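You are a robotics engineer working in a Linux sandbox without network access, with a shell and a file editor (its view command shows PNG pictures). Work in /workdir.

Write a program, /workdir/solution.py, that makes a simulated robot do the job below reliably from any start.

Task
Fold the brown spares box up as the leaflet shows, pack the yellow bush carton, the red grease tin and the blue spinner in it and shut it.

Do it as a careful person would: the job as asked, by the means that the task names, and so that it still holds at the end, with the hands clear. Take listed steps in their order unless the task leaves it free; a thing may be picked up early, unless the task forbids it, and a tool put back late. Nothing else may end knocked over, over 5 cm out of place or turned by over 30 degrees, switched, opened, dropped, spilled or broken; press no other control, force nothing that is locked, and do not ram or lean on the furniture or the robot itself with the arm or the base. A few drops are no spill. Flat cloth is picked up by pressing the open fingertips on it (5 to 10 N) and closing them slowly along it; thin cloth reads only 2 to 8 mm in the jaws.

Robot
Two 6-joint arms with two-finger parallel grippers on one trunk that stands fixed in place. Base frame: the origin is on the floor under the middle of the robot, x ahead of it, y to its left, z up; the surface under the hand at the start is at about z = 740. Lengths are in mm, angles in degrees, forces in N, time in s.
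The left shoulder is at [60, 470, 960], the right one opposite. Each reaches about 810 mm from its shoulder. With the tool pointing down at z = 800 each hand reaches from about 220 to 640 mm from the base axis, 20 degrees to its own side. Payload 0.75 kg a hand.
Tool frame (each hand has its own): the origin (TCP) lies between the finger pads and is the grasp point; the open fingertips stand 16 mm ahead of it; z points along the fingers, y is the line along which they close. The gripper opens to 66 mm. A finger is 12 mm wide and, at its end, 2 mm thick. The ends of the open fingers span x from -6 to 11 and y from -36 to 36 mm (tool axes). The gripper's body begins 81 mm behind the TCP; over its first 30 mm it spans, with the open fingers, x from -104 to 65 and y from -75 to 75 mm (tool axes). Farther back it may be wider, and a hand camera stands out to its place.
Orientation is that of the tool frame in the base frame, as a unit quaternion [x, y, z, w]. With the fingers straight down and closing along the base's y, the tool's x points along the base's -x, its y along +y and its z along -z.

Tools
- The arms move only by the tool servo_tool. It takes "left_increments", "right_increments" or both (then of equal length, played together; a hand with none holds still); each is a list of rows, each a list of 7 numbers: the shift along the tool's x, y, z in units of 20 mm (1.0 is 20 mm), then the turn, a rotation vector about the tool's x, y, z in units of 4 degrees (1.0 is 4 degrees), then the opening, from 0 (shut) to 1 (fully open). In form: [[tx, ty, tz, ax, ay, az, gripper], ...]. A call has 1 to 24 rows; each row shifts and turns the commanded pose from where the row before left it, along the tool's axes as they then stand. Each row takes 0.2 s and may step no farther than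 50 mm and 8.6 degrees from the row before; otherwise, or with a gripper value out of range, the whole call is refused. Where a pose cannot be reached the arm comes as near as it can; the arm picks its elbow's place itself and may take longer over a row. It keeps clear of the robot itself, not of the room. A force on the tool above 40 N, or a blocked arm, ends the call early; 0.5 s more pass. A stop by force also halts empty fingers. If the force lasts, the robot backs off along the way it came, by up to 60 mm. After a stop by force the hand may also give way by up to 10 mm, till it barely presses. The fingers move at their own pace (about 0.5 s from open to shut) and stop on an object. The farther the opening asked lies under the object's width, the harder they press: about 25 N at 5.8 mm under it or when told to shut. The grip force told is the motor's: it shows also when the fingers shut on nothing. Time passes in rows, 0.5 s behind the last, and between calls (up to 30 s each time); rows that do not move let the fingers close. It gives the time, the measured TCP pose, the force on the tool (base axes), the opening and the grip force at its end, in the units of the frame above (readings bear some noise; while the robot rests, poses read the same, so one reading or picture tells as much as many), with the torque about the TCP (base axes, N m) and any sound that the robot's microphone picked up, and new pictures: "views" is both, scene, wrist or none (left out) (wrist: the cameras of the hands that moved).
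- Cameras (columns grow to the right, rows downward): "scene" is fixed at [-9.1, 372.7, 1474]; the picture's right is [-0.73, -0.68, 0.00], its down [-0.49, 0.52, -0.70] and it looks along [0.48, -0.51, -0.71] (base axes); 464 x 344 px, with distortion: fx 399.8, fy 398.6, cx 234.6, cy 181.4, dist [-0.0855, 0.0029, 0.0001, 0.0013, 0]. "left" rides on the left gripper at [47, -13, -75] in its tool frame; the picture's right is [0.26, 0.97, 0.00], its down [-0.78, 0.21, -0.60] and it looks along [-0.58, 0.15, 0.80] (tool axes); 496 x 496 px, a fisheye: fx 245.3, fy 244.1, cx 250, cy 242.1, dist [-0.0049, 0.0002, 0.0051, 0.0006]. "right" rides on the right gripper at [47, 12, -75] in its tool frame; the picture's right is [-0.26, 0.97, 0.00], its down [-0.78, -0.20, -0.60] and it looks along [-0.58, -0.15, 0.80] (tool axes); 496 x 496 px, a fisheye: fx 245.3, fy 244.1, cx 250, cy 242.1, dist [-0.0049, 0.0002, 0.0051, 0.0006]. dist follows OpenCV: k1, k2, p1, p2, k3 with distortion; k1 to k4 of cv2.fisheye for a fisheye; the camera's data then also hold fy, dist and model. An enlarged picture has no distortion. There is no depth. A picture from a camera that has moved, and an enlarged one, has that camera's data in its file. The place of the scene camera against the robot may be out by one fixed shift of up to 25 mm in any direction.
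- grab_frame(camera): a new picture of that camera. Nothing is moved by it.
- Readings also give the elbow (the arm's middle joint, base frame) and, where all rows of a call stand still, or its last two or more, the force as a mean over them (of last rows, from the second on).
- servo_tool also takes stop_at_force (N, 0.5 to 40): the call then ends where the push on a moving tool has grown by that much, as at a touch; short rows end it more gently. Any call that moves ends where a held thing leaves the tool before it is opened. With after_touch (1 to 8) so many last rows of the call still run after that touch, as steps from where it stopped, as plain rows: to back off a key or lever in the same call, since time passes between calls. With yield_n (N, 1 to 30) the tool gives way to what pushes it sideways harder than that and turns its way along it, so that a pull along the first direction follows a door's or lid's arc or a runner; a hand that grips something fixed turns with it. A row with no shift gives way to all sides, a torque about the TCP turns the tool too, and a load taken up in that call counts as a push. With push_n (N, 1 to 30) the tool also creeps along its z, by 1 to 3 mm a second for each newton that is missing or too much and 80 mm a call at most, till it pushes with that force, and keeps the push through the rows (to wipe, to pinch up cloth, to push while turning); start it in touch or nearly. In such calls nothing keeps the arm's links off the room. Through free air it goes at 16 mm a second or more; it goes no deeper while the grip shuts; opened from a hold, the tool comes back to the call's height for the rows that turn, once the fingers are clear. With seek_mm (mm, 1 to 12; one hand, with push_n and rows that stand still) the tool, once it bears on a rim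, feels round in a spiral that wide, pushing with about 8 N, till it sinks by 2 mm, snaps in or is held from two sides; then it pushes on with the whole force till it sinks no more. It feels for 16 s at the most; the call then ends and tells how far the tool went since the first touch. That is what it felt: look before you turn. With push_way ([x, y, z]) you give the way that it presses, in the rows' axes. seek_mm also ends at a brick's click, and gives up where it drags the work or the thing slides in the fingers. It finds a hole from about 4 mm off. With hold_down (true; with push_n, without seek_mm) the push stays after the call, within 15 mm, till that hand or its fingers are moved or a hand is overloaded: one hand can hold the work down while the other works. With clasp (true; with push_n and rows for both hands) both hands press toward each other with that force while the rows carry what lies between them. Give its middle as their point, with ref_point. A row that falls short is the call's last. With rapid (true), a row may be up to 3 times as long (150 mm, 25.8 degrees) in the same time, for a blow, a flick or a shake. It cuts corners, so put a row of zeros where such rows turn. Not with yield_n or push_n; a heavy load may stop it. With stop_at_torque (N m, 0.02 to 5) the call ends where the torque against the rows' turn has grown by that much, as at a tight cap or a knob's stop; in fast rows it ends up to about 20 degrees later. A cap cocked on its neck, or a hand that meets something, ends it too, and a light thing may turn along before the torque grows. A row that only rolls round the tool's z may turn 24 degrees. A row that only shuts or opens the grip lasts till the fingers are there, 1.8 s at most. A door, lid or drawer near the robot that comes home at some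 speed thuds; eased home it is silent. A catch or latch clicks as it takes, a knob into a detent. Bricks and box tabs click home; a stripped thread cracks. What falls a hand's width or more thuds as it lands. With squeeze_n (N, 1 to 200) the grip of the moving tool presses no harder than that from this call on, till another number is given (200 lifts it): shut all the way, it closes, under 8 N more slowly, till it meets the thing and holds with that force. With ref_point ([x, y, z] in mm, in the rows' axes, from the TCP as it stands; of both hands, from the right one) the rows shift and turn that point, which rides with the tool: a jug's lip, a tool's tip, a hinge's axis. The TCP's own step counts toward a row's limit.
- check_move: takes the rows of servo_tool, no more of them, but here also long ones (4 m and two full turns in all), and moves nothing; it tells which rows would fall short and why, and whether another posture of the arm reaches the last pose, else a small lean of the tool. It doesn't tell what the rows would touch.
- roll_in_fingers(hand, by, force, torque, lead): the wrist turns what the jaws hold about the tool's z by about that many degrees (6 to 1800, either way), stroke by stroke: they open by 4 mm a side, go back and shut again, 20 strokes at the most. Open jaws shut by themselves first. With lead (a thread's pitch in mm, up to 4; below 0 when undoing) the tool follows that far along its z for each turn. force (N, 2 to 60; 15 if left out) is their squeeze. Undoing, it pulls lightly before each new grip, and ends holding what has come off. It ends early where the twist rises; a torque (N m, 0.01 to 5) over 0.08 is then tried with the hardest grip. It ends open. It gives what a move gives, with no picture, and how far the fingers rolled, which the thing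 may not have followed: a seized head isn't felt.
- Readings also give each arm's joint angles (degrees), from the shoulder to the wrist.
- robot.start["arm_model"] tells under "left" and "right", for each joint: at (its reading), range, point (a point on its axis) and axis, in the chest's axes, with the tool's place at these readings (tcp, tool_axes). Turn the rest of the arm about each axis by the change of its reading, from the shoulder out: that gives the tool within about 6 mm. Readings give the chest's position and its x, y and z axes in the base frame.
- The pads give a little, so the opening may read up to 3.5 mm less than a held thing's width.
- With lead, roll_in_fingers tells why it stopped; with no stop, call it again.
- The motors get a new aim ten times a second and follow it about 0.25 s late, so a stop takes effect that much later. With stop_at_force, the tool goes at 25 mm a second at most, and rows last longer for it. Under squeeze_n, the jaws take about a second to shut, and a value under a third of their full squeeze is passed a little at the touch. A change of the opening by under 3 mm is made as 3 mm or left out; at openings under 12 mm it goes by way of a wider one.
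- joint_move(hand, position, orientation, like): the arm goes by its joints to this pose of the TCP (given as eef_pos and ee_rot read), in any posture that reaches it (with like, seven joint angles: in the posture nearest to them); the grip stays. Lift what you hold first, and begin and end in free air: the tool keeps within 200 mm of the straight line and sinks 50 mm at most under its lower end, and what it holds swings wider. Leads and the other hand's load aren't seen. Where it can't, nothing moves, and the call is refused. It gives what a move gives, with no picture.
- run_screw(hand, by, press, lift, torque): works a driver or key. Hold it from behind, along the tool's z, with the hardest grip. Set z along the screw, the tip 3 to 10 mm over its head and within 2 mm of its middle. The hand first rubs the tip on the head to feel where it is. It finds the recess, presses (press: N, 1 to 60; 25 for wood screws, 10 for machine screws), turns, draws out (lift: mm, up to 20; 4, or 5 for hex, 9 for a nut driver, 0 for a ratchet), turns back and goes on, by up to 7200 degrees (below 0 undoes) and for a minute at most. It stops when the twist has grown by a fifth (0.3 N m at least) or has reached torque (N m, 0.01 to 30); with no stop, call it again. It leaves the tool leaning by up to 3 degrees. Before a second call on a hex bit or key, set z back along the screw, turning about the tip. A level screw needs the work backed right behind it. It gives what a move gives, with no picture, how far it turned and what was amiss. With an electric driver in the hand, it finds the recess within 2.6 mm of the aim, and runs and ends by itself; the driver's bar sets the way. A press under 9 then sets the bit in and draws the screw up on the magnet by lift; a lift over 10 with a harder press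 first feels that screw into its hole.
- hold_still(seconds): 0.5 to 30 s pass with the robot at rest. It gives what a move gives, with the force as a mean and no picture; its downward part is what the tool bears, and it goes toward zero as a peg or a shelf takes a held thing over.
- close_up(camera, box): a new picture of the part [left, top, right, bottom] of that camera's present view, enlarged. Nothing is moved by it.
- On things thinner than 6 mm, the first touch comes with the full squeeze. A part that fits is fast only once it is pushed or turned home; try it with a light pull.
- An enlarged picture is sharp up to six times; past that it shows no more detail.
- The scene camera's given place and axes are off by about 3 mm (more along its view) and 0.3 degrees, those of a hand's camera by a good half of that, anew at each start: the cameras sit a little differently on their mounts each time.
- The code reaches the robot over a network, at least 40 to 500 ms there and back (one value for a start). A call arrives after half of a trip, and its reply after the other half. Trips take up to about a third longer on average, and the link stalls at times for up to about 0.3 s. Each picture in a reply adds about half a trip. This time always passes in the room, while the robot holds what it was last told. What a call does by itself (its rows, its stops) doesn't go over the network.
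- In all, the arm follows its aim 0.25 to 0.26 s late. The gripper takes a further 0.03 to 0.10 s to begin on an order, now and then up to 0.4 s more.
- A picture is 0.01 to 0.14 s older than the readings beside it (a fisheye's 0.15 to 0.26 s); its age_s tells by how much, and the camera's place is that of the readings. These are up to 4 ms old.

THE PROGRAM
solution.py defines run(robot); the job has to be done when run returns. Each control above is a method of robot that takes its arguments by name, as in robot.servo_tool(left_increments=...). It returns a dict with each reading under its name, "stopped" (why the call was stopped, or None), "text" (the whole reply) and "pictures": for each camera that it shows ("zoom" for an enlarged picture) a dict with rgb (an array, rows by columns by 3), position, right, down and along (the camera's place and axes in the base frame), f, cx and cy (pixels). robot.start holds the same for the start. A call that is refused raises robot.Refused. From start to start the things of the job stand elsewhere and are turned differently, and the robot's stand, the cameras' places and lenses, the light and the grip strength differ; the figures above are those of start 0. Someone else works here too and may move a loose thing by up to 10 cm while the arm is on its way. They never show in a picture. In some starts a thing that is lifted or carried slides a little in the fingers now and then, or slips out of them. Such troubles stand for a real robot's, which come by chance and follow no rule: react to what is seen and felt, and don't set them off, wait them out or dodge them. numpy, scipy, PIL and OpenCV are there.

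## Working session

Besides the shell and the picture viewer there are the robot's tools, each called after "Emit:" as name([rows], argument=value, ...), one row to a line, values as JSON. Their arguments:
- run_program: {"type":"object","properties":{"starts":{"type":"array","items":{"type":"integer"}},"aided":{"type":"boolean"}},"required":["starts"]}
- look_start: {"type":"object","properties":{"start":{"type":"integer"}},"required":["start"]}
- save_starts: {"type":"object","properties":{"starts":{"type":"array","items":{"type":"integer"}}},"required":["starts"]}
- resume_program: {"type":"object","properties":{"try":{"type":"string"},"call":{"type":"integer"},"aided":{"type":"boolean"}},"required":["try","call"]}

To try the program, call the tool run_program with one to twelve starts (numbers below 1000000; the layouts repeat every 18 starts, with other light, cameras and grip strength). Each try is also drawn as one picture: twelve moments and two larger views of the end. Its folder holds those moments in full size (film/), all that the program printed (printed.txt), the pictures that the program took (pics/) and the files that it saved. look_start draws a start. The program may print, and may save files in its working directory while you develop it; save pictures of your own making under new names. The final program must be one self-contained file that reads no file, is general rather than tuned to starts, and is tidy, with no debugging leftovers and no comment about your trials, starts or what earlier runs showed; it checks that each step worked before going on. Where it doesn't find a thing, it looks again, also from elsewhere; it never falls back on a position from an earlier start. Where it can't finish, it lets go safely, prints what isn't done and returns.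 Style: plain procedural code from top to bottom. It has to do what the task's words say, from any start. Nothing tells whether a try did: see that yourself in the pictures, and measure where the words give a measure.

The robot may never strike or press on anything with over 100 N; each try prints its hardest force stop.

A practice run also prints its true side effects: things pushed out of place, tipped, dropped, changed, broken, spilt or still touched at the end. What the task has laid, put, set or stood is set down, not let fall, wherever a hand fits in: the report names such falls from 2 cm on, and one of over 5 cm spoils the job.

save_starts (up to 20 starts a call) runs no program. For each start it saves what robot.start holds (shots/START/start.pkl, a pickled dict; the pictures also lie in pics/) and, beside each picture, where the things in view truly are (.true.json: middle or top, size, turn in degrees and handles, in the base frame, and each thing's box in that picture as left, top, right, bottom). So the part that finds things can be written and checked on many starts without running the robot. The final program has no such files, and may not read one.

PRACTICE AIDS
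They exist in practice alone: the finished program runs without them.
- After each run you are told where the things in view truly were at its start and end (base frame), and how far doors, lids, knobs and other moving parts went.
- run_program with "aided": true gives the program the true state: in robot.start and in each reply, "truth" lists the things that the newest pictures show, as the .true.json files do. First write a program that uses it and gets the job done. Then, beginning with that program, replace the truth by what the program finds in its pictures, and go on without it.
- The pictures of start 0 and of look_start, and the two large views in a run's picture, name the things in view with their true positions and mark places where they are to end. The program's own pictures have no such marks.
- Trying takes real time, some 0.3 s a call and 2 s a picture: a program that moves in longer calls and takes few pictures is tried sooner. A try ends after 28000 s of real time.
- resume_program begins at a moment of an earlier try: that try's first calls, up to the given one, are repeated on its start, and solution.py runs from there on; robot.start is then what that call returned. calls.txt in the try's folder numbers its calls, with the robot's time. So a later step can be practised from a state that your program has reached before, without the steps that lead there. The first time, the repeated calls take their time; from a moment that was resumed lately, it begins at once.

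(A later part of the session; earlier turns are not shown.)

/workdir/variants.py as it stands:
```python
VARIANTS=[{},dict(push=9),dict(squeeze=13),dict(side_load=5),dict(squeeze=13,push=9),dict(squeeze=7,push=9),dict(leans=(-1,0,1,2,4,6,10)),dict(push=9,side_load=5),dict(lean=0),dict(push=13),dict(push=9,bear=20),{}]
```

```bash
cd /workdir; cat src/c_look.py src/f_run.py; cat harness.py
```

```text
LOOK_POSE = {'left': (vec(-10, 70, 150), down(-25)), 'right': (vec(-10, -75, 150), down(25)),
             'near side': (vec(-10, -75, 150), down(25)), 'far side': (vec(85, -70, 110), down(15, 90)),
             'lid': (vec(-10, -250, 300), down(20))}
REST_POSE = {'left': (vec(320, 330, 1000), down()), 'right': (vec(330, -380, 1050), down())}


def rest(hand):
    travel(hand, *REST_POSE[hand], frame=ROOM)


def in_reach(hand, position, axes):
    """The nearest place toward the hand's resting place at which this pose of the box frame is easy to take."""
    goal = within(BOX['frame'], REST_POSE[hand])[0]
    for share in np.arange(0, 1, 0.04):
        place = position + (goal - position) * [share, share, 0]
        if strain(hand, compose(BOX['frame'], (place, axes))) == 0:
            break
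    return place, axes


def best_fit(view, frame, expected, box_spread, reaches):
    """The best fit to a picture; the creases just moved are tried at their expected angles and part of the way there."""
    before = BOX['angles']
    spread = {name: 5 if name in expected else 0.8 for name in before if name in expected or before[name]}
    moved = any(abs(goal - before[name]) > 8 for name, goal in expected.items())
    fits = [fit_box(view, frame, angles_with({name: before[name] + share * (goal - before[name]) for name, goal in expected.items()}),
                    box_spread, (0.4, 0.12), spread, reaches) for share in ((1, 0.8, 0.6, 0.4, 0.2, 0) if moved else (1,))]
    return max(fits, key=lambda fit: merit(fit) + 8 * (fit is fits[0]))


def mended(view, fit):
    """The fit, with other angles for those flaps whose rim does not show where it should but does elsewhere."""
    for index, name in enumerate(PANELS):
        if name.startswith(('near', 'far', 'tuck')) and fit['count'][index] - 2 * fit['found'][index] >= 5:
            now = fit['angles'][name]
            trials = [fit_box(view, fit['frame'], {**fit['angles'], name: fold}, (1, 0.3), (0.4, 0.12), {name: 4}, (6, 3, 2))
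                      for fold in (now - 4, now + 4, *range(0, 97, 8))]
            best = max(trials, key=lambda trial: trial['found'].sum())
            gain = best['found'] - fit['found']
            if min(gain.sum(), gain[index]) >= 7 and best['found'][index] > 0.7 * best['count'][index]:
                fit = best
    return fit


def measure(view, expected):
    """Brings the box's frame and angles up to date by a picture. Tells whether the box was made out in it."""
    fit = best_fit(view, BOX['frame'], expected, (4, 1.2), (12, 8, 6, 4, 3, 2, 2))
    if share_found(fit) < 0.95:
        frame = search_box(view, BOX['frame'], angles_with(expected), 170, 25)
        wide = best_fit(view, frame, expected, (10, 3), (14, 10, 7, 5, 3, 2, 2))
        if share_found(wide) > max(share_found(fit) + 0.03, 0.84):
            fit = wide
    if share_found(fit) < 0.72:
        return False
    fit = mended(view, fit)
    BOX.update(frame=fit['frame'], angles=fit['angles'])
    return True


def expect(angles):
    """Notes the angles at which the creases about to be moved should come to rest, for the next look."""
    BOX['expected'].update(angles)


def look(hand, viewpoint=None):
    """Measures where the box is and how its creases stand. Gives the picture."""
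    position, axes = LOOK_POSE[viewpoint or ('lid' if hand == 'right' and BOX['lid is up'] else hand)]
    for offset in ((0, 0, 0), (25, 0, 50), (-25, 0, 100)):
        travel(hand, *in_reach(hand, position + offset, axes), OPEN)
        view = picture(hand)
        ARM[hand]['anchored'] = False
        if measure(view, BOX['expected']):
            BOX['expected'] = {}
            return view
    raise Trouble('the box could not be made out')


def angle(name):
    return BOX['angles'][name]


# ---------------------------------------------------------------- learning the arms' errors from the flat blank

FIRST_SIGHTS = {
    'right': [((-20, -50, 170), down(10)), ((0, 0, 120), down(30, 90)), ((0, -20, 110), down(50)),
              ((-40, 0, 130), rot(Y, -30) @ down(0, 45)), ((-30, -50, 110), rot(Y, 25) @ down(0, -60))],
    'left': [((-20, 130, 200), down(-25)), ((0, 130, 140), down(-20, -90)), ((0, 130, 130), down(-50)),
             ((-30, 150, 150), rot(Y, -25) @ down(-15, -45)), ((-20, 150, 150), rot(Y, 20) @ down(-20, -45))]}
SECOND_SIGHTS = {
    'right': [LOOK_POSE['lid'], ((-20, -260, 110), down(45)), ((-70, -20, 100), down(8, -90)),
              ((0, -120, 120), rot(Y, 25) @ down(0, -45)), ((-50, -100, 120), rot(Y, -30) @ down(0, 45)),
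              ((50, -40, 110), down(22, 90)), ((0, -40, 90), down(45)), LOOK_POSE['right']],
    'left': [((0, 50, 90), down(-45)), ((30, 20, 110), down(-22, 90)), ((0, 130, 120), rot(Y, 20) @ down(0, 30)),
             ((0, 90, 100), down()), ((-50, 60, 110), down(-10, -90)),
             ((-30, 100, 120), rot(Y, -30) @ down(0, -45)), LOOK_POSE['left']]}
OVERVIEWS = [vec(400, -170, 1040), vec(450, -280, 1040), vec(360, -60, 1040)]
SIGHTS, TOUCHES, PLACES = [], [], []


def sight_blank(view, distance, turn):
    """The fit of the hand's pose against the flat blank, or None; the blank is sought within that distance and turn."""
    frame = search_box(view, BOX['frame'], BOX['angles'], distance, turn) if distance else BOX['frame']
    fit = fit_box(view, frame, BOX['angles'], (0.01, 0.01), (30, 6) if distance else (5, 1.5), {},
                  (24, 18, 12, 8, 6, 4, 3, 2, 2)[0 if distance else 2:])
    return fit if share_found(fit) > 0.6 else None


def learn_colours(view, fit):
    """Notes how the card and the grey board look to this hand's camera."""
    inside = silhouette(lambda points: project(view, fit['eye'], points), BOX['angles'], view['clear'].shape)
    ring = cv2.dilate(inside, np.ones((15, 15), np.uint8)) - cv2.dilate(inside, np.ones((5, 5), np.uint8))
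    card, board = (np.median(view['rgb'][part * view['clear'] > 0], axis=0) for part in (inside, ring * (cardness(view) < 0)))
    warm, cold = ((colour[0] - colour[2]) / (colour[0] + colour[2] + 20) for colour in (card, board))
    ARM[view['hand']].update(warmth=((warm + cold) / 2, (warm - cold) / 3), white=board / board.mean())


def find_blank():
    for position in OVERVIEWS:
        travel('right', position, down(), OPEN, ROOM)
        view = picture('right')
        fit = sight_blank(view, 250, 40)
        if fit:
            learn_colours(view, fit)
            BOX['frame'] = fit['frame']
            return view
    raise Trouble('the flat blank was not found')


def solve_errors():
    """Fits the errors of both arms and the blank's places to all sights and touches. Gives each sight's misfit."""
    def unpack(values):
        return dict(zip(HANDS, values[:2 * len(ERROR_SPREAD)].reshape(2, -1))), values[2 * len(ERROR_SPREAD):].reshape(-1, 3)

    def misfits(values):
        errors, places = unpack(values)
        return np.concatenate(
            [weights @ difference(within(flat_pose(*places[place], FLOOR), eye_pose(read, joints, errors[hand])), eye)
             for hand, read, joints, eye, weights, place in SIGHTS] +
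            [[(compose(true_pose(read, *joints, errors[hand]), (TIP, np.eye(3)))[0][2] - FLOOR - HALF) / 0.3]
             for hand, read, joints in TOUCHES] + [errors[hand] / ERROR_SPREAD for hand in HANDS])

    fit = least_squares(misfits, np.concatenate([ARM[hand]['errors'] for hand in HANDS] + PLACES), loss='soft_l1', f_scale=2)
    errors, PLACES[:] = unpack(fit.x)
    for hand in HANDS:
        ARM[hand]['errors'] = errors[hand]
    BOX['frame'] = flat_pose(*PLACES[-1], FLOOR)
    return np.sqrt((fit.fun[:6 * len(SIGHTS)].reshape(-1, 6) ** 2).mean(1))


def note_sight(view, fit):
    weights = np.linalg.cholesky(np.linalg.inv(fit['variance'] + np.diag(np.repeat([0.5, 0.15], 3) ** 2))).T
    SIGHTS.append((view['hand'], view['read'], joint_axes(view['hand'], view['read']), fit['eye'], weights, len(PLACES) - 1))


def calibrate(sights, doubt):
    """Shows the blank, whose place is known within doubt, to both hands from several sides, and fits the arms' errors."""
    earlier = len(SIGHTS)
    PLACES.append(vec(*BOX['frame'][0][:2], heading(BOX['frame'][1])))
    try:
        for hand, poses in sights.items():
            for position, axes in poses:
                travel(hand, *in_reach(hand, vec(*position), axes), OPEN)
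                view = picture(hand)
                fit = sight_blank(view, doubt, 15)
                if fit:
                    note_sight(view, fit)
                    if 'white' not in ARM[hand]:
                        learn_colours(view, fit)
            rest(hand)
            need(sum(sight[0] == hand for sight in SIGHTS[earlier:]) >= 3, 'a hand did not make out the blank')
        need(np.sort(solve_errors()[earlier:])[-2] < 5, 'the sights of the blank do not agree')
    except Trouble:
        del SIGHTS[earlier:], PLACES[-1]
        raise


def feel_height(hand, spots):
    """Presses on the flat blank, to learn how low the fingertips truly are."""
    spot = min((vec(*spot, HALF) for spot in spots), key=lambda spot: strain(hand, compose(BOX['frame'], (spot, down()))))
    press(hand, spot, down(), 14)
    TOUCHES.append((hand, reading(hand), joint_axes(hand, reading(hand))))
    lift_off(hand)
    rest(hand)
    solve_errors()


def get_bearings():
    rest('left')
    view = find_blank()
    calibrate(FIRST_SIGHTS, 70)
    view['eye'] = eye_pose(view['read'], joint_axes('right', view['read']), ARM['right']['errors'])
    BOX['board'] = search_board(view)
    feel_height('right', [(0, -30), (0, -200), (0, 50)])
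    BOX['goal'] = complex(min(388, BOX['frame'][0][0] + 26), 0)


# ---------------------------------------------------------------- the job

def let_go():
    """Frees both hands from whatever they hold or press on, and takes them to their resting places."""
    carried, ARM['left']['carries'] = ARM['left']['carries'], None
    if carried and gap('left') > 25:
        put_down()
    for hand in HANDS:
        to(hand, load=0 * Z)
        grip(hand, min(gap(hand) + 14, OPEN))
        position, axes = tip(hand, ROOM)
        position = position - 45 * axes[:, 2]
        along(hand, [(position,), (vec(*position[:2], max(position[2], REST_POSE[hand][0][2] - 60)),)], frame=ROOM)
        rest(hand)


STEPS = [('finding the blank', get_bearings),
         ('clearing the board', clear_the_board),
         ('bringing the blank within reach', place_blank),
         ('folding the sides', fold_sides),
         ('folding the front ears', fold_front_ears),
         ('folding the front wall', fold_front),
         ('folding the back ears', fold_back_ears),
         ('folding the back wall', fold_back),
         ('folding the wings and the tuck flap', fold_lid_flaps),
         ('packing the three things', pack_things),
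         ('shutting the lid', shut_lid)]


def begin(robot):
    LINK.update(robot=robot, reply=robot.start, clicks=0)
    BOX.update({'frame': flat_pose(420, -150, 0, FLOOR), 'angles': dict.fromkeys(PANELS, 0.0), 'expected': {},
                'lid is up': False, 'board': None})
    for store in (SIGHTS, TOUCHES, PLACES, SEEN, PARKED):
        store.clear()
    for hand in HANDS:
        ARM[hand] = {'command': reading(hand), 'anchored': False, 'opening': OPEN, 'load': np.zeros(6), 'carries': None,
                     'errors': np.zeros(len(ERROR_SPREAD))}


def attempt(words, step):
    """Does a step, and again if it goes wrong. Tells whether it worked."""
    for _ in range(6 if step in (clear_the_board, pack_things) else 4):
        try:
            step()
            return True
        except (Trouble, LINK['robot'].Refused) as trouble:
            print(f'While {words}: {trouble}.')
        for _ in range(3):
            try:
                let_go()
                break
            except (Trouble, LINK['robot'].Refused) as trouble:
                print(f'While letting go: {trouble}.')
    return False


def run(robot):
    begin(robot)
    for index, (words, step) in enumerate(STEPS):
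        if not attempt(words, step):
            print('Not done: ' + ', '.join(words for words, _ in STEPS[index:]) + '.')
            return
    for hand in HANDS:
        rest(hand)
    print('The box is folded, packed and shut.')
"""development wrapper: logging, truth, saved views, resume"""
import sys, os, pickle, traceback, time, types, json
import numpy as np
np.set_printoptions(precision=1, suppress=True, linewidth=220)
if not os.path.exists('sol_used.py'): open('sol_used.py','w').write(open('/workdir/sol.py').read())
P=types.ModuleType('sol'); exec(compile(open('sol_used.py').read(),'sol_used.py','exec'),P.__dict__)
D=dict(told={},n=0,seen={},truth={},offset=None,views=0)
SHORT={'right side':'sN','left side':'sF','right front ear':'eNF','left front ear':'eFF','right back ear':'eNB','left back ear':'eFB','front wall':'fw','wall top':'top','inner wall':'in','back wall':'bk','lid':'lid','right lid wing':'wN','left lid wing':'wF','lid flap':'tk'}
LONG={k:k.replace('right','near').replace('left','far').replace('lid wing','wing').replace('lid flap','tuck flap') for k in SHORT}
BRIEF={LONG[k]:v for k,v in SHORT.items()}
STORES=('ARM','BOX','SIGHTS','TOUCHES','PLACES','SEEN','PARKED')
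def log(*a):
    with open('log.txt','a') as f: print(*a,file=f)
def note(r):
    if r.get('truth'):
        D['truth']={t['name'].replace('brown spares box ','').replace('brown spares ',''):t for t in r['truth']}; D['seen'].update(D['truth'])
def true_frame():
    T=D['truth']
    if 'box' not in T: return None
    b=T['box']; A=[0]; B=[complex(*b['centre'][:2])]; ys=[np.radians(b['yaw']%360-180)]
    for k,uv,z in(('right side',-81.5,1j),('left side',81.5,-1j),('front wall',86.5j,1),('back wall',-86.5j,-1)):
        if k in T: A.append(uv); B.append(complex(*T[k]['pivot'][:2])); ys.append(np.angle(complex(*T[k]['axis'][:2])/z))
    A=np.array(A); B=np.array(B); y=np.mean(ys)
    if len(A)>3: y=(y+np.angle(((B-B.mean())*np.conj(A-A.mean())).sum()))/2
    t=(B-np.exp(1j*y)*A).mean(); return P.flat_pose(t.real,t.imag,np.degrees(y),P.FLOOR)
def own_frame():
    F=true_frame()
    return F if F is None or D['offset'] is None else P.compose(D['offset'],F)
def true_angles(): return {LONG[k]:t['now'] for k,t in {**D['seen'],**D['truth']}.items() if k in LONG}
def brief():
    T=D['truth']; F=own_frame(); s=''
    if F is not None:
        w=P.within(P.BOX['frame'],F); s=f"box{w[0][0]:.0f},{w[0][1]:.0f},{P.heading(w[1]):.0f}"+(f" t{T['box']['tilt']}" if T.get('box',{}).get('tilt') else '')
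    ch={k:t['now'] for k,t in T.items() if k in SHORT and abs(t['now']-D.setdefault('told',{}).get(k,0))>=1.5}; D['told'].update(ch)
    return s+' '+' '.join(f"{SHORT[k]}={v:.0f}" for k,v in sorted(ch.items()))
def where(): return '>'.join(f.name for f in traceback.extract_stack() if f.filename=='sol_used.py' and f.name not in('run','attempt','move','to','along','play','call','wait')).split('>',1)[-1]
def _grid(x,y,z,s=14): return np.array(np.meshgrid(*[np.linspace(a,b,int((b-a)/s)+2) for a,b in(x,y,z)])).reshape(3,-1).T
BODY=np.vstack([_grid((-30,30),(-75,75),(-125,-81)),_grid((-112,0),(-25,25),(-150,-84)),_grid((30,65),(-35,35),(-130,-70)),_grid((-35,35),(-35,35),(-230,-125))])
def cloud(t,R,g):
    f=[[x*np.interp(b,[0,62,97],[5,31,31])+3.5*(b<10),s*(g/2+y),16-b] for b in range(0,97,8) for x in(-1,0,1) for s in(-1,1) for y in(b*.087,min(2+b*.45,26))]
    return t-R@P.TIP+np.vstack([f,BODY])@R.T
def patch(name):
    def deco(f):
        old=getattr(P,name); setattr(P,name,lambda *a,**k:f(old,*a,**k))
    return deco
@patch('call')
def _(old,control,**k):
    b={h:P.reading(h) for h in P.HANDS}; r=old(control,**k); D['n']+=1; note(r)
    if control=='joint_move': log('   >> anchor',k['hand'],P.difference(P.reading(k['hand']),b[k['hand']]))
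    with open('trace.pkl','ab') as f:
        for h in P.HANDS:
            if h+'_increments' in k: a=P.ARM[h]; pickle.dump(dict(n=D['n'],hand=h,rows=k[h+'_increments'],cmd=a['command'],read=P.reading(h),before=b[h],load=a['load'],anchored=a['anchored'],stopped=r['stopped'],carries=a['carries'],F=r[h+'_ft_force'],where=where()),f)
    ex=[l for l in r['text'].split('\n') if control=='servo_tool' and l and not l.startswith(('left_','right_','time','chest','left joints','right joints','stops so far'))]
    if ex: log('   >>',D['n'],' | '.join(ex)[:160])
    return r
@patch('commands_for')
def _(old,h,path):
    from scipy.spatial import cKDTree
    o='left' if h=='right' else 'right'; t=cKDTree(cloud(*P.tip(o,P.ROOM),P.gap(o))); cl=[cloud(*w[:3]) for w in path[::3]+path[-1:]]
    m=min(t.query(c[::3])[0].min() for c in cl); b=np.vstack([c[-len(BODY):] for c in cl]); J=np.array([P.posture(h,w[:2]) for w in path[::2]+path[-1:]])
    w=[f'{n}={v:.0f}' for n,v,bad in(('hands',m,m<15),('low',b[:,2].min()-748,b[:,2].min()<758),('plat',np.r_[999,b[b[:,2]<838,0]].min(),np.r_[999,b[b[:,2]<838,0]].min()<195),
       ('Lmax',J[:,0].max(),J[:,0].max()>580),('Lmin',J[:,0].min(),J[:,0].min()<235),('fr',abs(J[:,1]).max(),abs(J[:,1]).max()>170),('pitch',J[:,2].max(),J[:,2].max()>122),('pitch',J[:,2].min(),J[:,2].min()<10),('roll',abs(J[:,3]).max(),abs(J[:,3]).max()>173)) if bad]
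    if w: log('   !!',h,where(),*w)
    D.setdefault('goal',{})[h]=path[-1]
    return old(h,path)
def status(h):
    p,R=P.tip(h); e=P.BOX['frame'][1].T@(P.tip(h,P.ROOM)[0]-D['goal'][h][0]); r=P.LINK['reply']
    log(D['n'],where(),h[0],p.round(),'e',e,'Fz',round(r[h+'_ft_force'][2]),'g',P.gap(h),'|',brief())
@patch('move')
def _(old,w,*a,**k):
    try: old(w,*a,**k)
    finally:
        for h in w: status(h)
@patch('grip')
def _(old,h,*a,**k): old(h,*a,**k); status(h)
@patch('picture')
def _(old,h):
    v=old(h); D['views']+=1; v['id']=D['n']
    pickle.dump(dict(view={k:(x.astype(np.uint8) if k=='clear' else x) for k,x in v.items() if k not in('tones','board')},where=where(),frame=P.BOX['frame'],angles=dict(P.BOX['angles']),own=own_frame(),true=true_angles(),now=D['truth'],offset=D['offset'],arm=P.ARM[h]),open(f'view_{D["n"]:04d}.pkl','wb'))
    return v
@patch('solve_errors')
def _(old):
    m=old(); F=true_frame()
    if F is not None: G=P.BOX['frame']; R=G[1]@F[1].T; D['offset']=(G[0]-R@F[0],R)
    log('## cal',len(m),m.mean().round(1),np.sort(m)[-3:],'off',None if F is None else P.difference(P.BOX['frame'],F)[[0,1,5]])
    pickle.dump((P.SIGHTS,P.TOUCHES,P.PLACES,F),open('sights.pkl','wb')); return m
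@patch('measure')
def _(old,view,expected):
    pickle.dump(expected,open(f'expect_{view["id"]:04d}.pkl','wb')); F=own_frame(); A=true_angles(); ok=True
    if D['use']!='truth': ok=old(view,expected)
    elif F is not None: P.BOX['frame']=F; P.BOX['angles'].update({**expected,**{k:A[k] for k in A if k not in expected or any(LONG[t]==k for t in D['truth'] if t in LONG)}})
    B=P.BOX['angles']; G=P.BOX['frame']; A={LONG[k]:t['now'] for k,t in D['truth'].items() if k in LONG}
    log('## look',view['id'],view['hand'][0],ok,*[round(100*q) for q in D.pop('q',[])],G[0][:2],round(P.heading(G[1]),1),'err',None if F is None else P.difference(G,F)[[0,1,5]],' '.join(f"{BRIEF[k]}={B[k]:.0f}"+(f"({A[k]:.0f})" if k in A and abs(A[k]-B[k])>1.5 else '') for k in BRIEF if k in expected or k in A and abs(A[k]-B[k])>2.5))
    return ok
@patch('best_fit')
def _(old,*a): r=old(*a); D.setdefault('q',[]).append(P.share_found(r)); return r
@patch('spot_thing')
def _(old,view,name,mid,half):
    r=old(view,name,mid,half); t=D['truth'].get(name)
    if r is not None or half[0]<200: log('## spot',view['id'],name,None if r is None else (r[0].round(),round(r[1])),*(['err',r[0]-t['centre'],round((r[1]-t['yaw']+90)%180-90) if 'carton' in name else '','tilt',t['tilt']] if t and r is not None else []))
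    return r
@patch('let_go')
def _(old):
    e=sys.exc_info(); log('## LET GO')
    D['lets']=D.get('lets',0)+1
    if D['strict'] and D['lets']>=D['strict']: raise SystemError('strict')
    old()
@patch('need')
def _(old,ok,why):
    if not ok: log('## TROUBLE',D['n'],where(),why)
    old(ok,why)
@patch('attempt')
def _(old,words,step):
    k=[s[0] for s in P.STEPS].index(words)
    if k<D['first']: return True
    pickle.dump(({s:getattr(P,s) for s in STORES},D),open(f'state_{k}.pkl','wb')); log('== step',k,words,'call',D['n'],'t',P.LINK['reply']['time'],'cpu',round(time.process_time()))
    if k>D['last']: raise SystemError('last')
    return old(words,step)
@patch('begin')
def _(old,robot):
    old(robot); note(robot.start)
    if D['resume']:
        opts={k:D[k] for k in('use','strict','first','last','resume')}; st,d=pickle.load(open(f'/workdir/runs/{D["resume"]}/state_{D["first"]}.pkl','rb')); D.update(d); D.update(opts); D['lets']=0
        for s,v in st.items():
            x=getattr(P,s); x.clear(); x.update(v) if isinstance(x,dict) else x.extend(v)
P.print=lambda *a:(print(*a),log('## PRINT',*a))
def main(robot,use='vision',strict=False,first=0,last=99,resume=None,hack=None):
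    """resume: run number; the start is taken from this folder's name"""
    if resume: resume=f'{resume:03d}_'+os.path.basename(os.getcwd()).split('_')[1]
    D.update(use=use,strict=strict,first=first,last=last,resume=resume)
    if hack: exec(open('/workdir/'+hack).read(),globals())
    try: P.run(robot)
    except Exception as e: log('## EXC',repr(e),[f'{x.name}:{x.lineno}' for x in traceback.extract_tb(e.__traceback__) if x.filename=='sol_used.py' or not isinstance(e,SystemError)][-6:])
    log('== end',D['n'],P.LINK['reply']['time'],'cpu',round(time.process_time()),' '.join(f'{BRIEF[k]}={v:.0f}' for k,v in true_angles().items()))
```

```bash
cd /workdir; cat src/d_things.py
```

```text
# ---------------------------------------------------------------- the three things

# colours (lowest hue, highest hue, least saturation) from plain to doubtful, length and width, squeeze, place in the box
THINGS = {
    'blue spinner': ([(195, 245, 0.3), (195, 245, 0.2)], (42, 42), 16, (28, -5)),
    'red grease tin': ([(-20, 14, 0.35), (-25, 14, 0.18)], (44, 44), 18, (-25, -40)),
    'yellow bush carton': ([(43, 70, 0.42), (34, 70, 0.62), (47, 70, 0.17), (39, 70, 0.5)], (56, 36), 8, (-28, 22)),
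}
THING_HEIGHT = 20.0
SURVEYS = [(vec(420, 150, 1000), down()), (vec(490, 170, 1000), rot(Y, -20) @ down()), (vec(330, 380, 1000), down()),
           (vec(350, 50, 1000), down(-20)), (vec(470, 380, 1000), rot(Y, -15) @ down())]
PARKING = [(320, 350), (320, 430), (320, 510), (320, 590), (400, 350), (400, 430), (400, 510)]
PACKING_LEAN = -16
SEEN, PARKED = {}, {}


def footprints(mask, camera):
    """The rectangles round the footprints of the plump blots of a mask that is laid out at the things' half height."""
    mask = cv2.morphologyEx(np.uint8(mask), cv2.MORPH_CLOSE, np.ones((5, 5), np.uint8))
    solid = np.zeros_like(mask)
    cv2.drawContours(solid, cv2.findContours(mask, cv2.RETR_EXTERNAL, cv2.CHAIN_APPROX_SIMPLE)[0], -1, 1, -1)
    solid = cv2.morphologyEx(solid, cv2.MORPH_OPEN, cv2.getStructuringElement(cv2.MORPH_ELLIPSE, (11, 11)))
    for contour in cv2.findContours(solid, cv2.RETR_EXTERNAL, cv2.CHAIN_APPROX_SIMPLE)[0]:
        hull = cv2.convexHull(contour)[:, 0]
        area, footprint = cv2.intersectConvexConvex(
            *(np.float32(hull + (hull - camera[:2]) * level * THING_HEIGHT / camera[2]) for level in (-0.5, 0.5)))
        if area > 400 and cv2.contourArea(contour) > 0.75 * cv2.contourArea(hull):
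            yield cv2.minAreaRect(footprint)


def spot_thing(view, name, middle, half_size):
    """The place and the heading of the length of a thing in that part of the room, or None."""
    colours, size = THINGS[name][:2]
    white = ARM[view['hand']]['white'].astype(np.float32)
    rgb, corner = from_above(view, view['eye'], cv2.GaussianBlur(view['rgb'] / white / 255, (0, 0), 0.8), middle, half_size, 1)
    clear, _ = from_above(view, view['eye'], view['clear'], middle, half_size, 1)
    hue, saturation, value = cv2.split(cv2.cvtColor(rgb, cv2.COLOR_RGB2HSV))
    masks = np.logical_or.accumulate([((hue - low) % 360 < high - low) & (saturation > least) & (value > 0.1) & (clear > 0.5)
                                      for low, high, least in colours])
    _, blots = cv2.connectedComponents(np.uint8(masks[-1] | (saturation < 0.25) & (value > 0.8) & (clear > 0.5)))
    with_glare = np.isin(blots, np.flatnonzero(np.bincount(blots[masks[-1]]) > 250))
    found = []
    for mask in (*masks, with_glare):
        for centre, sides, turn in footprints(mask, compose(view['eye'], view['mount'])[0] - corner):
            excess = vec(max(sides), min(sides)) - size
            if abs(excess).max() < 14:
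                found.append((length(excess), corner + vec(*centre, 0), turn + 90 * (sides[1] > sides[0])))
    return min(found, key=lambda each: each[0])[1:] if found else None


def survey(names):
    """Looks over the table till each of these things has been seen."""
    missing = set(names)
    for position, axes in SURVEYS:
        travel('left', position, axes, OPEN, ROOM)
        view = picture('left')
        for name in THINGS:
            seen = spot_thing(view, name, vec(450, 200, BOARD_TOP + 8), vec(280, 450))
            if seen:
                SEEN[name] = seen
                missing.discard(name)
        if not missing:
            return
    raise Trouble('the ' + ' and the '.join(missing) + ' could not be found')


def choose_grasp(name, goal, goal_turns, leans):
    """The easiest tool axes for taking a thing and for setting it down at goal, and the width taken; or None."""
    place, lengthwise = SEEN[name]
    long, wide = THINGS[name][1]
    ways = [(turn, wide, 0, 10 * abs(cos(turn))) for turn in range(-180, 180, 30)] if long == wide else \
        [(lengthwise + turn, long if turn % 180 else wide, turn % 180, 40 * bool(turn % 180)) for turn in (0, 90, 180, 270)]
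    options = []
    for turn, width, extra_turn, cost in ways:
        fingers = [place + side * reach * rot(Z, turn) @ Y for side in (-1, 1) for reach in (OPEN / 2, OPEN / 2 + 9)]
        room = min([length((finger - SEEN[other][0])[:2]) - THINGS[other][1][0] / 2
                    for finger in fingers for other in SEEN if other != name] + [99])
        for lean in leans:
            taking = hand_axes(turn, lean)
            if strain('left', (place, taking)) < 10:
                for rank, goal_turn in enumerate(goal_turns):
                    setting = hand_axes(goal_turn + extra_turn, lean)
                    if strain('left', (goal, setting)) < 10:
                        total = cost + 50 * (rank // 2) + abs(lean) + 5 * max(16 - room, 0) + 3 * strain('left', (place, taking)) + \
                            3 * strain('left', (goal, setting)) + abs(posture('left', (place, taking))[3]) / 20 + \
                            abs(posture('left', (goal, setting))[3]) / 20
                        options.append((total, taking, setting, width))
    return min(options, key=lambda option: option[0])[1:] if options else None


def grasp_point(place, axes, ground):
    """Where the tip goes to hold a thing that stands at place on ground of that height."""
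    height = ground + 5 + 5 * abs(axes[2, 0])
    return vec(*place[:2], height) - axes[:, 2] * [1, 1, 0] * (height - ground - THING_HEIGHT / 2) / -axes[2, 2]


def hover(name, axes):
    """Looks at a thing from just above. Tells whether it is where it was thought to be."""
    place, lengthwise = SEEN[name]
    travel('left', place - 65 * axes[:, 2], axes, OPEN, ROOM)
    seen = spot_thing(picture('left'), name, place, vec(90, 90))
    if seen is None:
        survey([name])
        return False
    SEEN[name] = seen
    long, wide = THINGS[name][1]
    return length(seen[0] - place) < 10 and (long == wide or abs(sin(seen[1] - lengthwise)) < 0.12)


def close_on(name, axes, width):
    """Lowers the open fingers round a thing and grips it. Tells whether they hold it; if not, they let go and rise."""
    high, low = (grasp_point(SEEN[name][0], axes, ground) for ground in (BOARD_TOP, TABLE_TOP))
    settle('left', high + 28 * Z, axes, 1.5, frame=ROOM)
    for position in (high + 14 * Z, high + 7 * Z, high):
        settle('left', position, axes, 2, 1, ROOM, 7)
        if tip('left', ROOM)[0][2] > position[2] + 4.5:
            break
    else:
        to('left', low - Z, axes, frame=ROOM, step=4)
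        if tip('left', ROOM)[0][2] > low[2] + 1.5:
            to('left', high, axes, frame=ROOM)
        grip('left', 0, THINGS[name][2], 7)
        if abs(gap('left') - width) < 7:
            ARM['left']['carries'] = name
            to('left', high + 30 * Z, axes, frame=ROOM, step=12)
            return True
        grip('left', OPEN)
    to('left', high + 45 * Z, axes, frame=ROOM)
    return False


def take(name, goal, goal_turns, leans):
    """Grips a thing and lifts it a little. Gives the tool axes for setting it down at goal, or None if there are none."""
    for _ in range(9):
        grasp = choose_grasp(name, goal, goal_turns, leans)
        if grasp is None:
            return None
        if hover(name, grasp[0]):
            finer = choose_grasp(name, goal, goal_turns, leans)
            axes, setting, width = finer if finer and np.trace(finer[0].T @ grasp[0]) > 2.95 else grasp
            if close_on(name, axes, width):
                return setting
    raise Trouble('the ' + name + ' could not be picked up')


def nudge(name):
    """The right hand pushes a thing toward the left one."""
    rest('left')
    place = within(BOX['frame'], (SEEN[name][0], np.eye(3)))[0]
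    ways = [BOX['frame'][1].T @ rot(Z, turn) @ Y for turn in (35, 15, 0)]
    pushed = any(shove(vec(*(place - 46 * way)[:2], -HALF), 85 * way) for way in ways)
    rest('right')
    need(pushed, 'the ' + name + ' is out of reach')
    survey([name])


def carry(position, axes):
    width = gap('left')
    travel('left', position, axes, frame=ROOM)
    need(gap('left') > width - 8, 'a thing slipped out of the fingers')


def set_down(position, axes):
    settle('left', position + 7 * Z, axes, 1.2, 2, ROOM, 12)
    need(gap('left') > 25, 'a thing slipped out of the fingers')
    to('left', position - Z, axes, frame=ROOM, step=3)
    ARM['left']['carries'] = None
    grip('left', gap('left') + 9)
    to('left', position + 25 * Z, axes, frame=ROOM, step=12)
    to('left', position + 25 * Z - 45 * axes[:, 2], axes, frame=ROOM)


def put_down():
    """Lowers whatever the left hand carries till something bears it."""
    position = tip('left', ROOM)[0]
    for height in np.arange(position[2], TABLE_TOP + 5, -4):
        to('left', vec(*position[:2], height), frame=ROOM)
        if tip('left', ROOM)[0][2] > height + 4:
            return


def free_place():
    """A bare spot of the table beside the work."""
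    travel('left', *SURVEYS[2], OPEN, ROOM)
    view = picture('left')
    colour = cardness(view)
    places = [vec(*spot, TABLE_TOP) for spot in PARKING]
    places = [place for place in places if all(length((place - seen[0])[:2]) > 65 for seen in SEEN.values())]
    return max(places, key=lambda place: min((from_above(view, view['eye'], colour, place, vec(40, 35), 2)[0] > -0.3).mean(), 0.97))


def park(name):
    """Sets a thing aside, clear of the folding."""
    place = free_place()
    for _ in range(4):
        axes = take(name, place, (-90, 90, 0), range(-46, 27, 4))
        if axes is not None:
            break
        nudge(name)
    need(axes is not None, 'the ' + name + ' is out of reach')
    position = grasp_point(place, axes, TABLE_TOP)
    carry(position + 38 * Z, axes)
    set_down(position, axes)
    SEEN[name] = place + THING_HEIGHT / 2 * Z, 90
    hover(name, axes)
    need(length((SEEN[name][0] - place)[:2]) < 25, 'the ' + name + ' is not where it was set down')
    PARKED[name] = place


def clear_the_board():
    survey(THINGS)
    for name in sorted(THINGS, key=lambda name: -SEEN[name][0][1]):
        if name not in PARKED or length((SEEN[name][0] - PARKED[name])[:2]) > 25:
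            park(name)
    rest('left')


def is_clear(name, limit):
    """Whether a thing, as last seen, keeps within that distance of the box's middle, both ways."""
    place, _ = within(BOX['frame'], (SEEN[name][0], np.eye(3)))
    long, wide = THINGS[name][1]
    turn = SEEN[name][1] - heading(BOX['frame'][1])
    extent = vec(long, long) if long == wide else abs(vec(cos(turn), sin(turn))) * long + abs(vec(sin(turn), cos(turn))) * wide
    return (abs(place[:2] - [0, -2]) + extent / 2).max() < limit


def pack(name):
    place = compose(BOX['frame'], (vec(*THINGS[name][3], HALF), np.eye(3)))[0]
    turns = [heading(BOX['frame'][1]) - 90]
    axes = take(name, place, turns, [PACKING_LEAN])
    if axes is None:
        park(name)
        axes = take(name, place, turns, [PACKING_LEAN])
    need(axes is not None, 'the ' + name + ' is out of reach')
    position = grasp_point(place, axes, place[2])
    before = compose(BOX['frame'], (vec(THINGS[name][3][0], 150, 0), np.eye(3)))[0]
    if length((SEEN[name][0] - BOX['frame'][0])[:2]) < 150:
        to('left', vec(*tip('left', ROOM)[0][:2], position[2] + 64), frame=ROOM)
    else:
        carry(vec(*before[:2], position[2] + 27), axes)
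    carry(vec(*before[:2], position[2] + 64), axes)
    carry(position + 64 * Z, axes)
    set_down(position, axes)
    SEEN[name] = place + THING_HEIGHT / 2 * Z, heading(BOX['frame'][1]) + 90


def seen_inside(view, name):
    seen = spot_thing(view, name, BOX['frame'][0] + (HALF + THING_HEIGHT / 2) * Z, vec(110, 110))
    if seen:
        SEEN[name] = seen
    return seen is not None and is_clear(name, 90)


def lies_inside(name):
    """Looks into the box, from more than one place if the thing was last known to be there."""
    for offset in ((0, 0, 0), (20, -30, 30), (-30, 0, 60)):
        travel('left', *in_reach('left', LOOK_POSE['left'][0] + offset, LOOK_POSE['left'][1]), OPEN)
        if seen_inside(picture('left'), name):
            return True
        if not is_clear(name, 90):
            break
    return False


def slide_inward(name):
    """Presses on a thing that lies by a wall of the box and draws it toward the middle."""
    place = within(BOX['frame'], (SEEN[name][0], np.eye(3)))[0] * [1, 1, 0]
    way = np.clip(place, -36, 36) - place
    way *= 1 + 4 / max(length(way), 1)
    spot, excess = touch_down('left', place + 0.3 * way + (HALF + THING_HEIGHT) * Z, down(), 6)
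    if abs(excess) < 6:
        to('left', spot + way, down(), load=3 * unit(way) - 6 * Z, step=3)
    lift_off('left')


def pack_things():
    lift_off('left')
    rest('right')
    for name in THINGS:
        for attempts in range(4, -1, -1):
            look('left')
            inside = lies_inside(name)
            if inside and is_clear(name, 71 if attempts else 90):
                break
            need(attempts, 'the ' + name + ' does not lie in the box')
            if inside:
                slide_inward(name)
            else:
                travel('left', vec(-30, 200, 120), down(-16, -60))
                pack(name)


# ---------------------------------------------------------------- bringing the blank within reach of both hands

# points of the blank's edge that can be pushed, with their inward directions, as complex numbers
PUSH_POINTS = [(-343j, 1j)] + [(complex(side * u, v), -side) for side in (-1, 1)
                               for u, v in ((120, -235), (130.8, -120), (132.3, -70), (132.3, -20), (132.3, 40))]


def slid(place, turn, point, push):
    """The place and the turn (complex numbers) of the blank after a point of its edge has been pushed along."""
    for _ in range(8):
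        lever = turn * (point + 75j)
        contact = place + turn * point + push / 8
        turn = turn * np.exp(1j * (np.conj(lever) * push / 8).imag / (155 ** 2 + abs(lever) ** 2))
        place = contact - turn * point
    return place, turn


def square_blank():
    """Pushes the blank by its edges, each time where a push gains most, till it lies square at its place."""
    def distance(place, turn):
        off = place - BOX['goal']
        return off.real ** 2 + (off.imag * (0.4 if off.imag < 0 else 1)) ** 2 + (300 * np.angle(turn)) ** 2

    points = PUSH_POINTS * 2
    for _ in range(16):
        look('right')
        place, turn = complex(*BOX['frame'][0][:2]), np.exp(1j * np.radians(heading(BOX['frame'][1])))
        off = place - BOX['goal']
        if -6 < off.real < 10 and -12 < off.imag < 40 and abs(heading(BOX['frame'][1])) < 2.5:
            return
        pushes = [(point, inward, inward * way * np.exp(1j * np.radians(slant)))
                  for point, inward in set(points) for slant in range(-24, 25, 4) for way in range(8, 141, 6)]
        point, inward, push = min(pushes, key=lambda push: distance(*slid(place, turn, push[0], turn * push[2])))
        way = unit(vec(push.real, push.imag, 0))
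        if not shove(vec(point.real, point.imag, -HALF) - 18 * way, (abs(push) + 11) * way):
            points.remove((point, inward))
    raise Trouble('the blank did not come to its place')


def place_blank():
    square_blank()
    calibrate(SECOND_SIGHTS, 0)
    feel_height('right', [(0, -30)])
    feel_height('left', [(0, 70)])
```

```bash
cd /workdir; cat tc4.py; cat tc.py; OMP_NUM_THREADS=1 python3 tc4.py '098_*' 1 2>&1 | cut -c1-260 | head -60
```

```text
"""tc4.py RUNGLOB: force readings in the cracks, and the highest reading per place in the program"""
import sys,glob,pickle,collections; import numpy as np
np.set_printoptions(precision=0,suppress=True,linewidth=220); M=collections.defaultdict(list)
for r in sorted(glob.glob('runs/'+sys.argv[1])):
    f=open(r+'/trace.pkl','rb'); T=[]
    while True:
        try: T.append(pickle.load(f))
        except EOFError: break
    G=[]; m={}
    for t in T:
        k=t['hand'][0]+' '+t['where'][-34:]; m[k]=max(m.get(k,0),np.linalg.norm(t['F']))
        if t['where'].endswith('crack_side') and t['hand']=='right':
            if G and t['n']-G[-1][-1]['n']<=1: G[-1].append(t)
            else: G.append([t])
    for k,v in m.items(): M[k].append(round(v))
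    for g in G[:int(sys.argv[2])]:
        near=g[0]['read'][0][0]<400
        print(r[9:],'N' if near else 'F',' '.join(f"{np.linalg.norm(t['F']):.0f}" for t in g[:-1]),np.round(max(g,key=lambda t:np.linalg.norm(t['F']))['F']))
for k,v in sorted(M.items()):
    if max(v)>=31: print(k,sorted(v)[::-1])
"""tc.py RUNGLOB: crack attempts"""
import sys,glob,pickle,re; from sol import *
for r in sorted(glob.glob('runs/'+sys.argv[1])):
    try: st=pickle.load(open(r+'/state_3.pkl','rb'))[0]
    except FileNotFoundError: continue
    ARM.update(st['ARM']); G={}
    for l in open(r+'/log.txt'):
        m=re.match(r'(\d+) \S*crack_side r .* g ([\d.]+)',l)
        if m: G[int(m[1])]=float(m[2])
    f=open(r+'/trace.pkl','rb'); T=[]
    while True:
        try: t=pickle.load(f)
        except EOFError: break
        if t['where'].endswith('crack_side') and t['hand']=='right' and t['n'] in G: T.append(t)
    groups=[]
    for t in T:
        if groups and t['n']-groups[-1][-1]['n']<=1: groups[-1].append(t)
        else: groups.append([t])
    out=[]
    for g in groups:
        p,R=as_true('right',g[0]['read']); side=1 if p[0]>400 else -1
        if side!=int(sys.argv[2]): continue
        def depth(t):
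            c=as_true('right',t['read'])[1][:,1]; return -(c*np.sign(c[0]*side))[2]*G[t['n']]
        k=next(i for i,t in enumerate(g) if G[t['n']]<64 or i==len(g)-1)
        out.append(f"{depth(g[k-1]):.1f}>{depth(g[k]):.1f} g{G[g[k]['n']]:.0f} n{sum(G[t['n']]>49.8 for t in g[k+1:-1])}")
    print(r[9:],' | '.join(out))
start100 N 20 22 28 31 35 [-16. -18.  24.]
start101 N 23 24 26 31 34 37 32 27 27 30 [-18. -18.  27.]
start102 N 22 23 31 31 34 [-16. -17.  25.]
start103 N 17 21 25 30 32 36 32 25 27 26 [-18. -18.  25.]
start104 N 21 18 20 25 28 31 34 37 32 16 [-19. -20.  25.]
start105 N 23 20 20 31 33 35 36 37 32 29 26 31 [-19. -18.  26.]
start106 N 15 23 27 29 30 36 29 27 27 27 [-17. -17.  26.]
start107 N 19 22 28 30 33 36 31 25 27 30 [-17. -18.  26.]
start108 N 20 24 27 32 34 36 32 29 28 30 [-19. -18.  26.]
start109 N 21 23 26 33 34 35 34 29 30 32 [-18. -16.  24.]
start110 N 21 23 26 30 31 33 30 23 26 28 [-18. -15.  24.]
start111 N 17 22 25 28 32 34 31 25 25 27 [-17. -16.  24.]
l hold_by_front [32, 29, 28, 27, 27, 27, 26, 26, 25, 25, 24]
l turn_inner_wall_down [36, 32, 29, 28, 28, 27, 26, 25, 25, 24, 20]
r fold_side>crack_side [41, 39, 37, 37, 36, 36, 36, 36, 36, 35, 35, 34]
```

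```bash
cd /workdir; cat tw.py; cat hack_crack.py; grep -n "crack_side" runs/098_start102/log.txt | head -40 | cut -c1-200
```

```text
from sol import *
np.set_printoptions(precision=0,suppress=True,linewidth=220)
BOX['angles']=dict.fromkeys(PANELS,0.0)
def pose(side,fold, back, slant):
    return on_panel(SIDE[side]+' wing', (side * 113, -271), vec(sin(-side * slant), cos(slant), 0), Z, {SIDE[side]+' wing': fold, 'back wall': back, 'lid': 0})
Fs=[flat_pose(x,y,w,FLOOR) for x in(362,378,395) for y in(-15,12) for w in(-7,-3,1)]
def rep(side,path):
    J=np.array([[posture('right',compose(F,pose(side,*a))) for a in path] for F in Fs])
    return 'L',J[...,0].min().round(),J[...,0].max().round(),'pitch',np.sort(J[...,2].min(1))[[0,4,9]],J[...,2].max().round(),'twist',abs(J[...,1]).max().round(),'roll',abs(J[...,3]).max().round()
S=np.linspace(0,1,13)
print('old',*rep(-1,[(0,38+22*s,22*s) for s in S]))
for b in(60,63,66):
  for sl in(22,14):
    print(b,sl,*rep(-1,[(0,38+(b-38)*min(1,s/.6),sl*max(0,(s-.4)/.6)) for s in S]+[(f,b,sl) for f in np.linspace(0,76,11)]))
print('rest',*rep(-1,[(f,np.interp(f,[76,150],[60,55]),33) for f in np.linspace(70,159,10)]+[(159*(1-.4*s),55-11*s,33) for s in S]))
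print('regrip',*rep(-1,[(f,38,33) for f in (50,70,85)]))
print('far',*rep(1,[(0,38+7*s,12*s) for s in S]+[(f,45,12) for f in np.linspace(0,76,11)]+[(f,np.interp(f,[76,150],[45,58]),33) for f in np.linspace(70,159,10)]+[(159*(1-.4*s),58-14*s,33) for s in S]))
SRC='''
def crack_test(root, outward, axes, depth, squeeze=10, push=4, side_load=0, bear=26, leans=(2,6,10), lift=6):
    hinge, inset, held, dip = np.cross(outward, Z), 11, -9, -np.degrees(depth / OPEN)
    def pose(lean, opening):
        return pivot + rot(hinge, lean) @ outward * opening / 2, rot(hinge, lean) @ axes
    def closing_line():
        closing = tip('right')[1][:, 1]
        return closing * np.sign(closing @ outward)
    def fingers():
        p=tip('right')[0]; return np.r_[p-closing_line()*gap('right')/2, p+closing_line()*gap('right')/2]
    pivot = root - inset * outward + (HALF + 5 * abs(axes[2, 0])) * Z
    bearing = force_at(-outward * OPEN / 2, -bear * Z + side_load * Y)
    position, tilted = pose(dip, OPEN)
    travel('right', position + 30 * Z, tilted, OPEN)
    ARM['right']['anchored'] = False
    anchor('right')
    settle('right', position + 4 * Z, tilted, repeats=3)
    along('right', [(position, tilted), (position, tilted, None, 0.3 * bearing), (position, tilted, None, bearing)], step=2)
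    for _ in range(4):
        excess = -closing_line()[2] * OPEN - depth
        if abs(excess) < 0.3:
            break
        tilted = rot(hinge, 0.8 * np.degrees(excess / OPEN)) @ tilted
        to('right', position, tilted)
    pinch = SIDE_HEIGHT + inset - 0.5
    pivot = tip('right')[0] - closing_line() * OPEN / 2
    position = pose(dip, pinch)[0]
    f0=fingers(); out=[]
    to('right', position, tilted, 0, bearing + force_at(0 * Z, -0.8 * push * outward), squeeze_n=squeeze, rest=4)
    out.append(fingers()); G=LINK['reply']['right_gripper_force']
    if abs(gap('right') - pinch) < 6:
        pinch = gap('right')
        pivot, inset = tip('right')[0] - closing_line() * pinch / 2, pinch - SIDE_HEIGHT + 0.5
        for lean in leans:
            ease, turn = np.interp(lean, [14, 24], [1, 0.8]), rot(hinge, lean)
            position, tilted = pose(lean, inset * cos(lean) + np.sqrt(SIDE_HEIGHT ** 2 - (inset * sin(lean + 2)) ** 2) - 0.5)
            lifting = force_at(turn @ outward * OPEN / 2, turn @ (np.interp(lean, [-2, 12, 25], [0, lift, 3]) * Z - push * ease * outward))
            to('right', position, tilted, 0, bearing * ease + lifting, rest=0)
            if gap('right') < SIDE_HEIGHT - 1:
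                break
            out.append(fingers())
            held = lean
    position = position + closing_line() * ((OPEN - pinch) / 2 + 1)
    ARM['right']['opening'] = OPEN
    along('right', [(position, tilted, OPEN, 0.3 * bearing), (position + 3 * Z, tilted, OPEN, 0 * Z),
                    (position + 30 * Z, axes)], squeeze_n=200)
    return held, G, f0, out
'''
exec(compile(SRC,'sol_used.py','exec'),P.__dict__)
exec(open('/workdir/variants.py').read())
def test_sides():
    P.look('right'); P.press('left',P.vec(45,50,P.HALF),P.down(-35)); P.look('right')
    for i,v in enumerate(VARIANTS):
        v=dict(v); lean=v.pop('lean',8); depth=v.pop('depth',2.3)
        held,G,f0,out=P.crack_test(P.vec(-81.5,-45,0),-P.X,P.down(lean,-90),depth,**v)
        log('## TEST',VARIANTS[i],'held',held,'G',G,f0,'|',' '.join(str((f-f0).round(1)) for f in out[:1]+out[1:][-1:]))
        if i%3==2: P.look('right')
    raise SystemError('done')
P.STEPS[3]=(P.STEPS[3][0],test_sides)
219:282 fold_side>crack_side>travel r [-103.  -47.   69.] e [ 0.2 -1.7 -1.6] Fz 2 g 66.0 | box-0,-0,0 
220:283 fold_side>crack_side>settle r [-105.  -46.    4.] e [-1.1 -1.4 -1.3] Fz 4 g 66.0 | box-0,-0,0 
221:284 fold_side>crack_side>settle r [-106.  -45.    4.] e [-2.3 -0.2 -0.9] Fz 1 g 66.0 | box-0,-0,0 
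222:285 fold_side>crack_side>settle r [-103.  -46.    5.] e [ 0.9 -0.5  0.4] Fz 1 g 66.0 | box-0,-0,0 
223:286 fold_side>crack_side>settle r [-103.  -47.    4.] e [ 0.2 -1.7 -1.4] Fz 2 g 66.0 | box-0,-0,0 
224:287 fold_side>crack_side>settle r [-104.  -46.    4.] e [-0.4 -1.4 -1. ] Fz -2 g 66.0 | box-0,-0,0 
225:288 fold_side>crack_side r [-103.  -46.    1.] e [ 0.  -0.5  0.1] Fz 20 g 66.0 | box-0,-0,0 
226:289 fold_side>crack_side r [-102.  -45.    1.] e [-1.4  0.6 -0.3] Fz 22 g 62.4 | box-0,0,0 
227:290 fold_side>crack_side r [-103.  -44.    3.] e [-0.2  0.3 -0.5] Fz 26 g 62.0 | box-0,0,0 sN=4
228:291 fold_side>crack_side r [-102.  -44.    5.] e [ 0.1  0.2 -0.6] Fz 23 g 61.6 | box-0,0,0 sN=9
229:292 fold_side>crack_side r [-102.  -44.    7.] e [ 0.1  0.3 -0.7] Fz 25 g 61.6 | box-0,0,0 sN=13
231:## TROUBLE 293 fold_side>crack_side a hand met something in its way
232:293 fold_side>crack_side r [-102.  -45.    9.] e [-0.6 -0.  -0.7] Fz 3 g 60.4 | box-0,0,0 sN=18
256:317 fold_side>crack_side>travel r [-103.  -47.   70.] e [ 0.  -1.8 -1.4] Fz 3 g 63.6 | box-0,-0,0 
257:318 fold_side>crack_side>settle r [-104.  -46.    5.] e [-0.5 -0.9  0.2] Fz 4 g 63.6 | box-1,-0,0 
258:319 fold_side>crack_side>settle r [-105.  -45.    5.] e [-1.1  0.5 -0.1] Fz 4 g 63.6 | box-1,-0,0 
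259:320 fold_side>crack_side>settle r [-103.  -45.    5.] e [ 0.8  0.1 -0.4] Fz 0 g 63.6 | box-1,-0,0 
260:321 fold_side>crack_side>settle r [-103.  -47.    4.] e [-0.  -1.5 -0.8] Fz 3 g 63.6 | box-1,-0,0 
261:322 fold_side>crack_side>settle r [-104.  -45.    4.] e [-0.2 -0.5 -0.6] Fz 3 g 63.6 | box-1,-0,0 
262:323 fold_side>crack_side r [-103.  -44.    1.] e [0.1 0.9 0.2] Fz 19 g 64.0 | box-1,-0,0 
263:324 fold_side>crack_side r [-103.  -43.    1.] e [-1.7  0.6 -0.7] Fz 22 g 61.2 | box-1,-0,0 
264:325 fold_side>crack_side r [-103.  -43.    3.] e [-0.1 -0.3 -0.2] Fz 22 g 61.2 | box-1,-0,0 sN=7
265:326 fold_side>crack_side r [-103.  -43.    5.] e [-0.1 -0.  -0.1] Fz 25 g 60.8 | box-1,-0,0 sN=12
266:327 fold_side>crack_side r [-102.  -43.    7.] e [ 0.2  0.1 -0.2] Fz 24 g 60.8 | box-1,0,0 sN=17
267:328 fold_side>crack_side r [-102.  -43.    9.] e [ 0.1  0.6 -0.3] Fz 26 g 60.0 | box-1,0,0 sN=21
269:## TROUBLE 329 fold_side>crack_side a hand met something in its way
270:329 fold_side>crack_side r [-102.  -43.    9.] e [-1.2  0.  -1.9] Fz 4 g 59.2 | box-1,0,0 
295:354 fold_side>crack_side>travel r [-103.  -47.   71.] e [ 0.4 -1.6 -0.4] Fz 3 g 63.6 | box-0,-0,0 
296:355 fold_side>crack_side>settle r [-104.  -45.    6.] e [-0.8 -0.3  0.7] Fz 4 g 63.6 | box-0,-0,0 
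297:356 fold_side>crack_side>settle r [-104.  -46.    5.] e [-0.1 -0.6 -0.3] Fz 5 g 63.6 | box-0,-0,0 
298:357 fold_side>crack_side r [-105.  -45.    1.] e [-1.6 -0.2  0.1] Fz 20 g 64.0 | box-0,-0,0 
299:358 fold_side>crack_side r [-103.  -44.    1.] e [-0.5  0.5 -0.2] Fz 24 g 60.0 | box-0,-0,0 
300:359 fold_side>crack_side r [-103.  -44.    2.] e [ 0.2  0.  -0.8] Fz 22 g 59.6 | box-0,0,0 sN=10
301:360 fold_side>crack_side r [-102.  -44.    4.] e [ 0.5 -0.  -0.9] Fz 23 g 59.6 | box-0,0,0 sN=15
302:361 fold_side>crack_side r [-102.  -44.    7.] e [ 0.1  0.2 -0.8] Fz 26 g 59.2 | box-0,0,0 sN=19
304:## TROUBLE 362 fold_side>crack_side a hand met something in its way
305:362 fold_side>crack_side r [-103.  -44.    9.] e [-0.8 -0.4 -0.5] Fz 2 g 57.2 | box-0,0,0 sN=24
331:388 fold_side>crack_side>travel r [-104.  -47.   69.] e [-0.7 -1.7 -1.8] Fz 3 g 65.6 | box-0,-0,-0 
332:389 fold_side>crack_side>settle r [-103.  -46.    4.] e [ 0.2 -0.5 -0.7] Fz 4 g 65.6 | box-0,-0,0 
333:390 fold_side>crack_side>settle r [-104.  -44.    4.] e [-0.5  0.9 -0.8] Fz -3 g 65.6 | box-0,-0,0 
```

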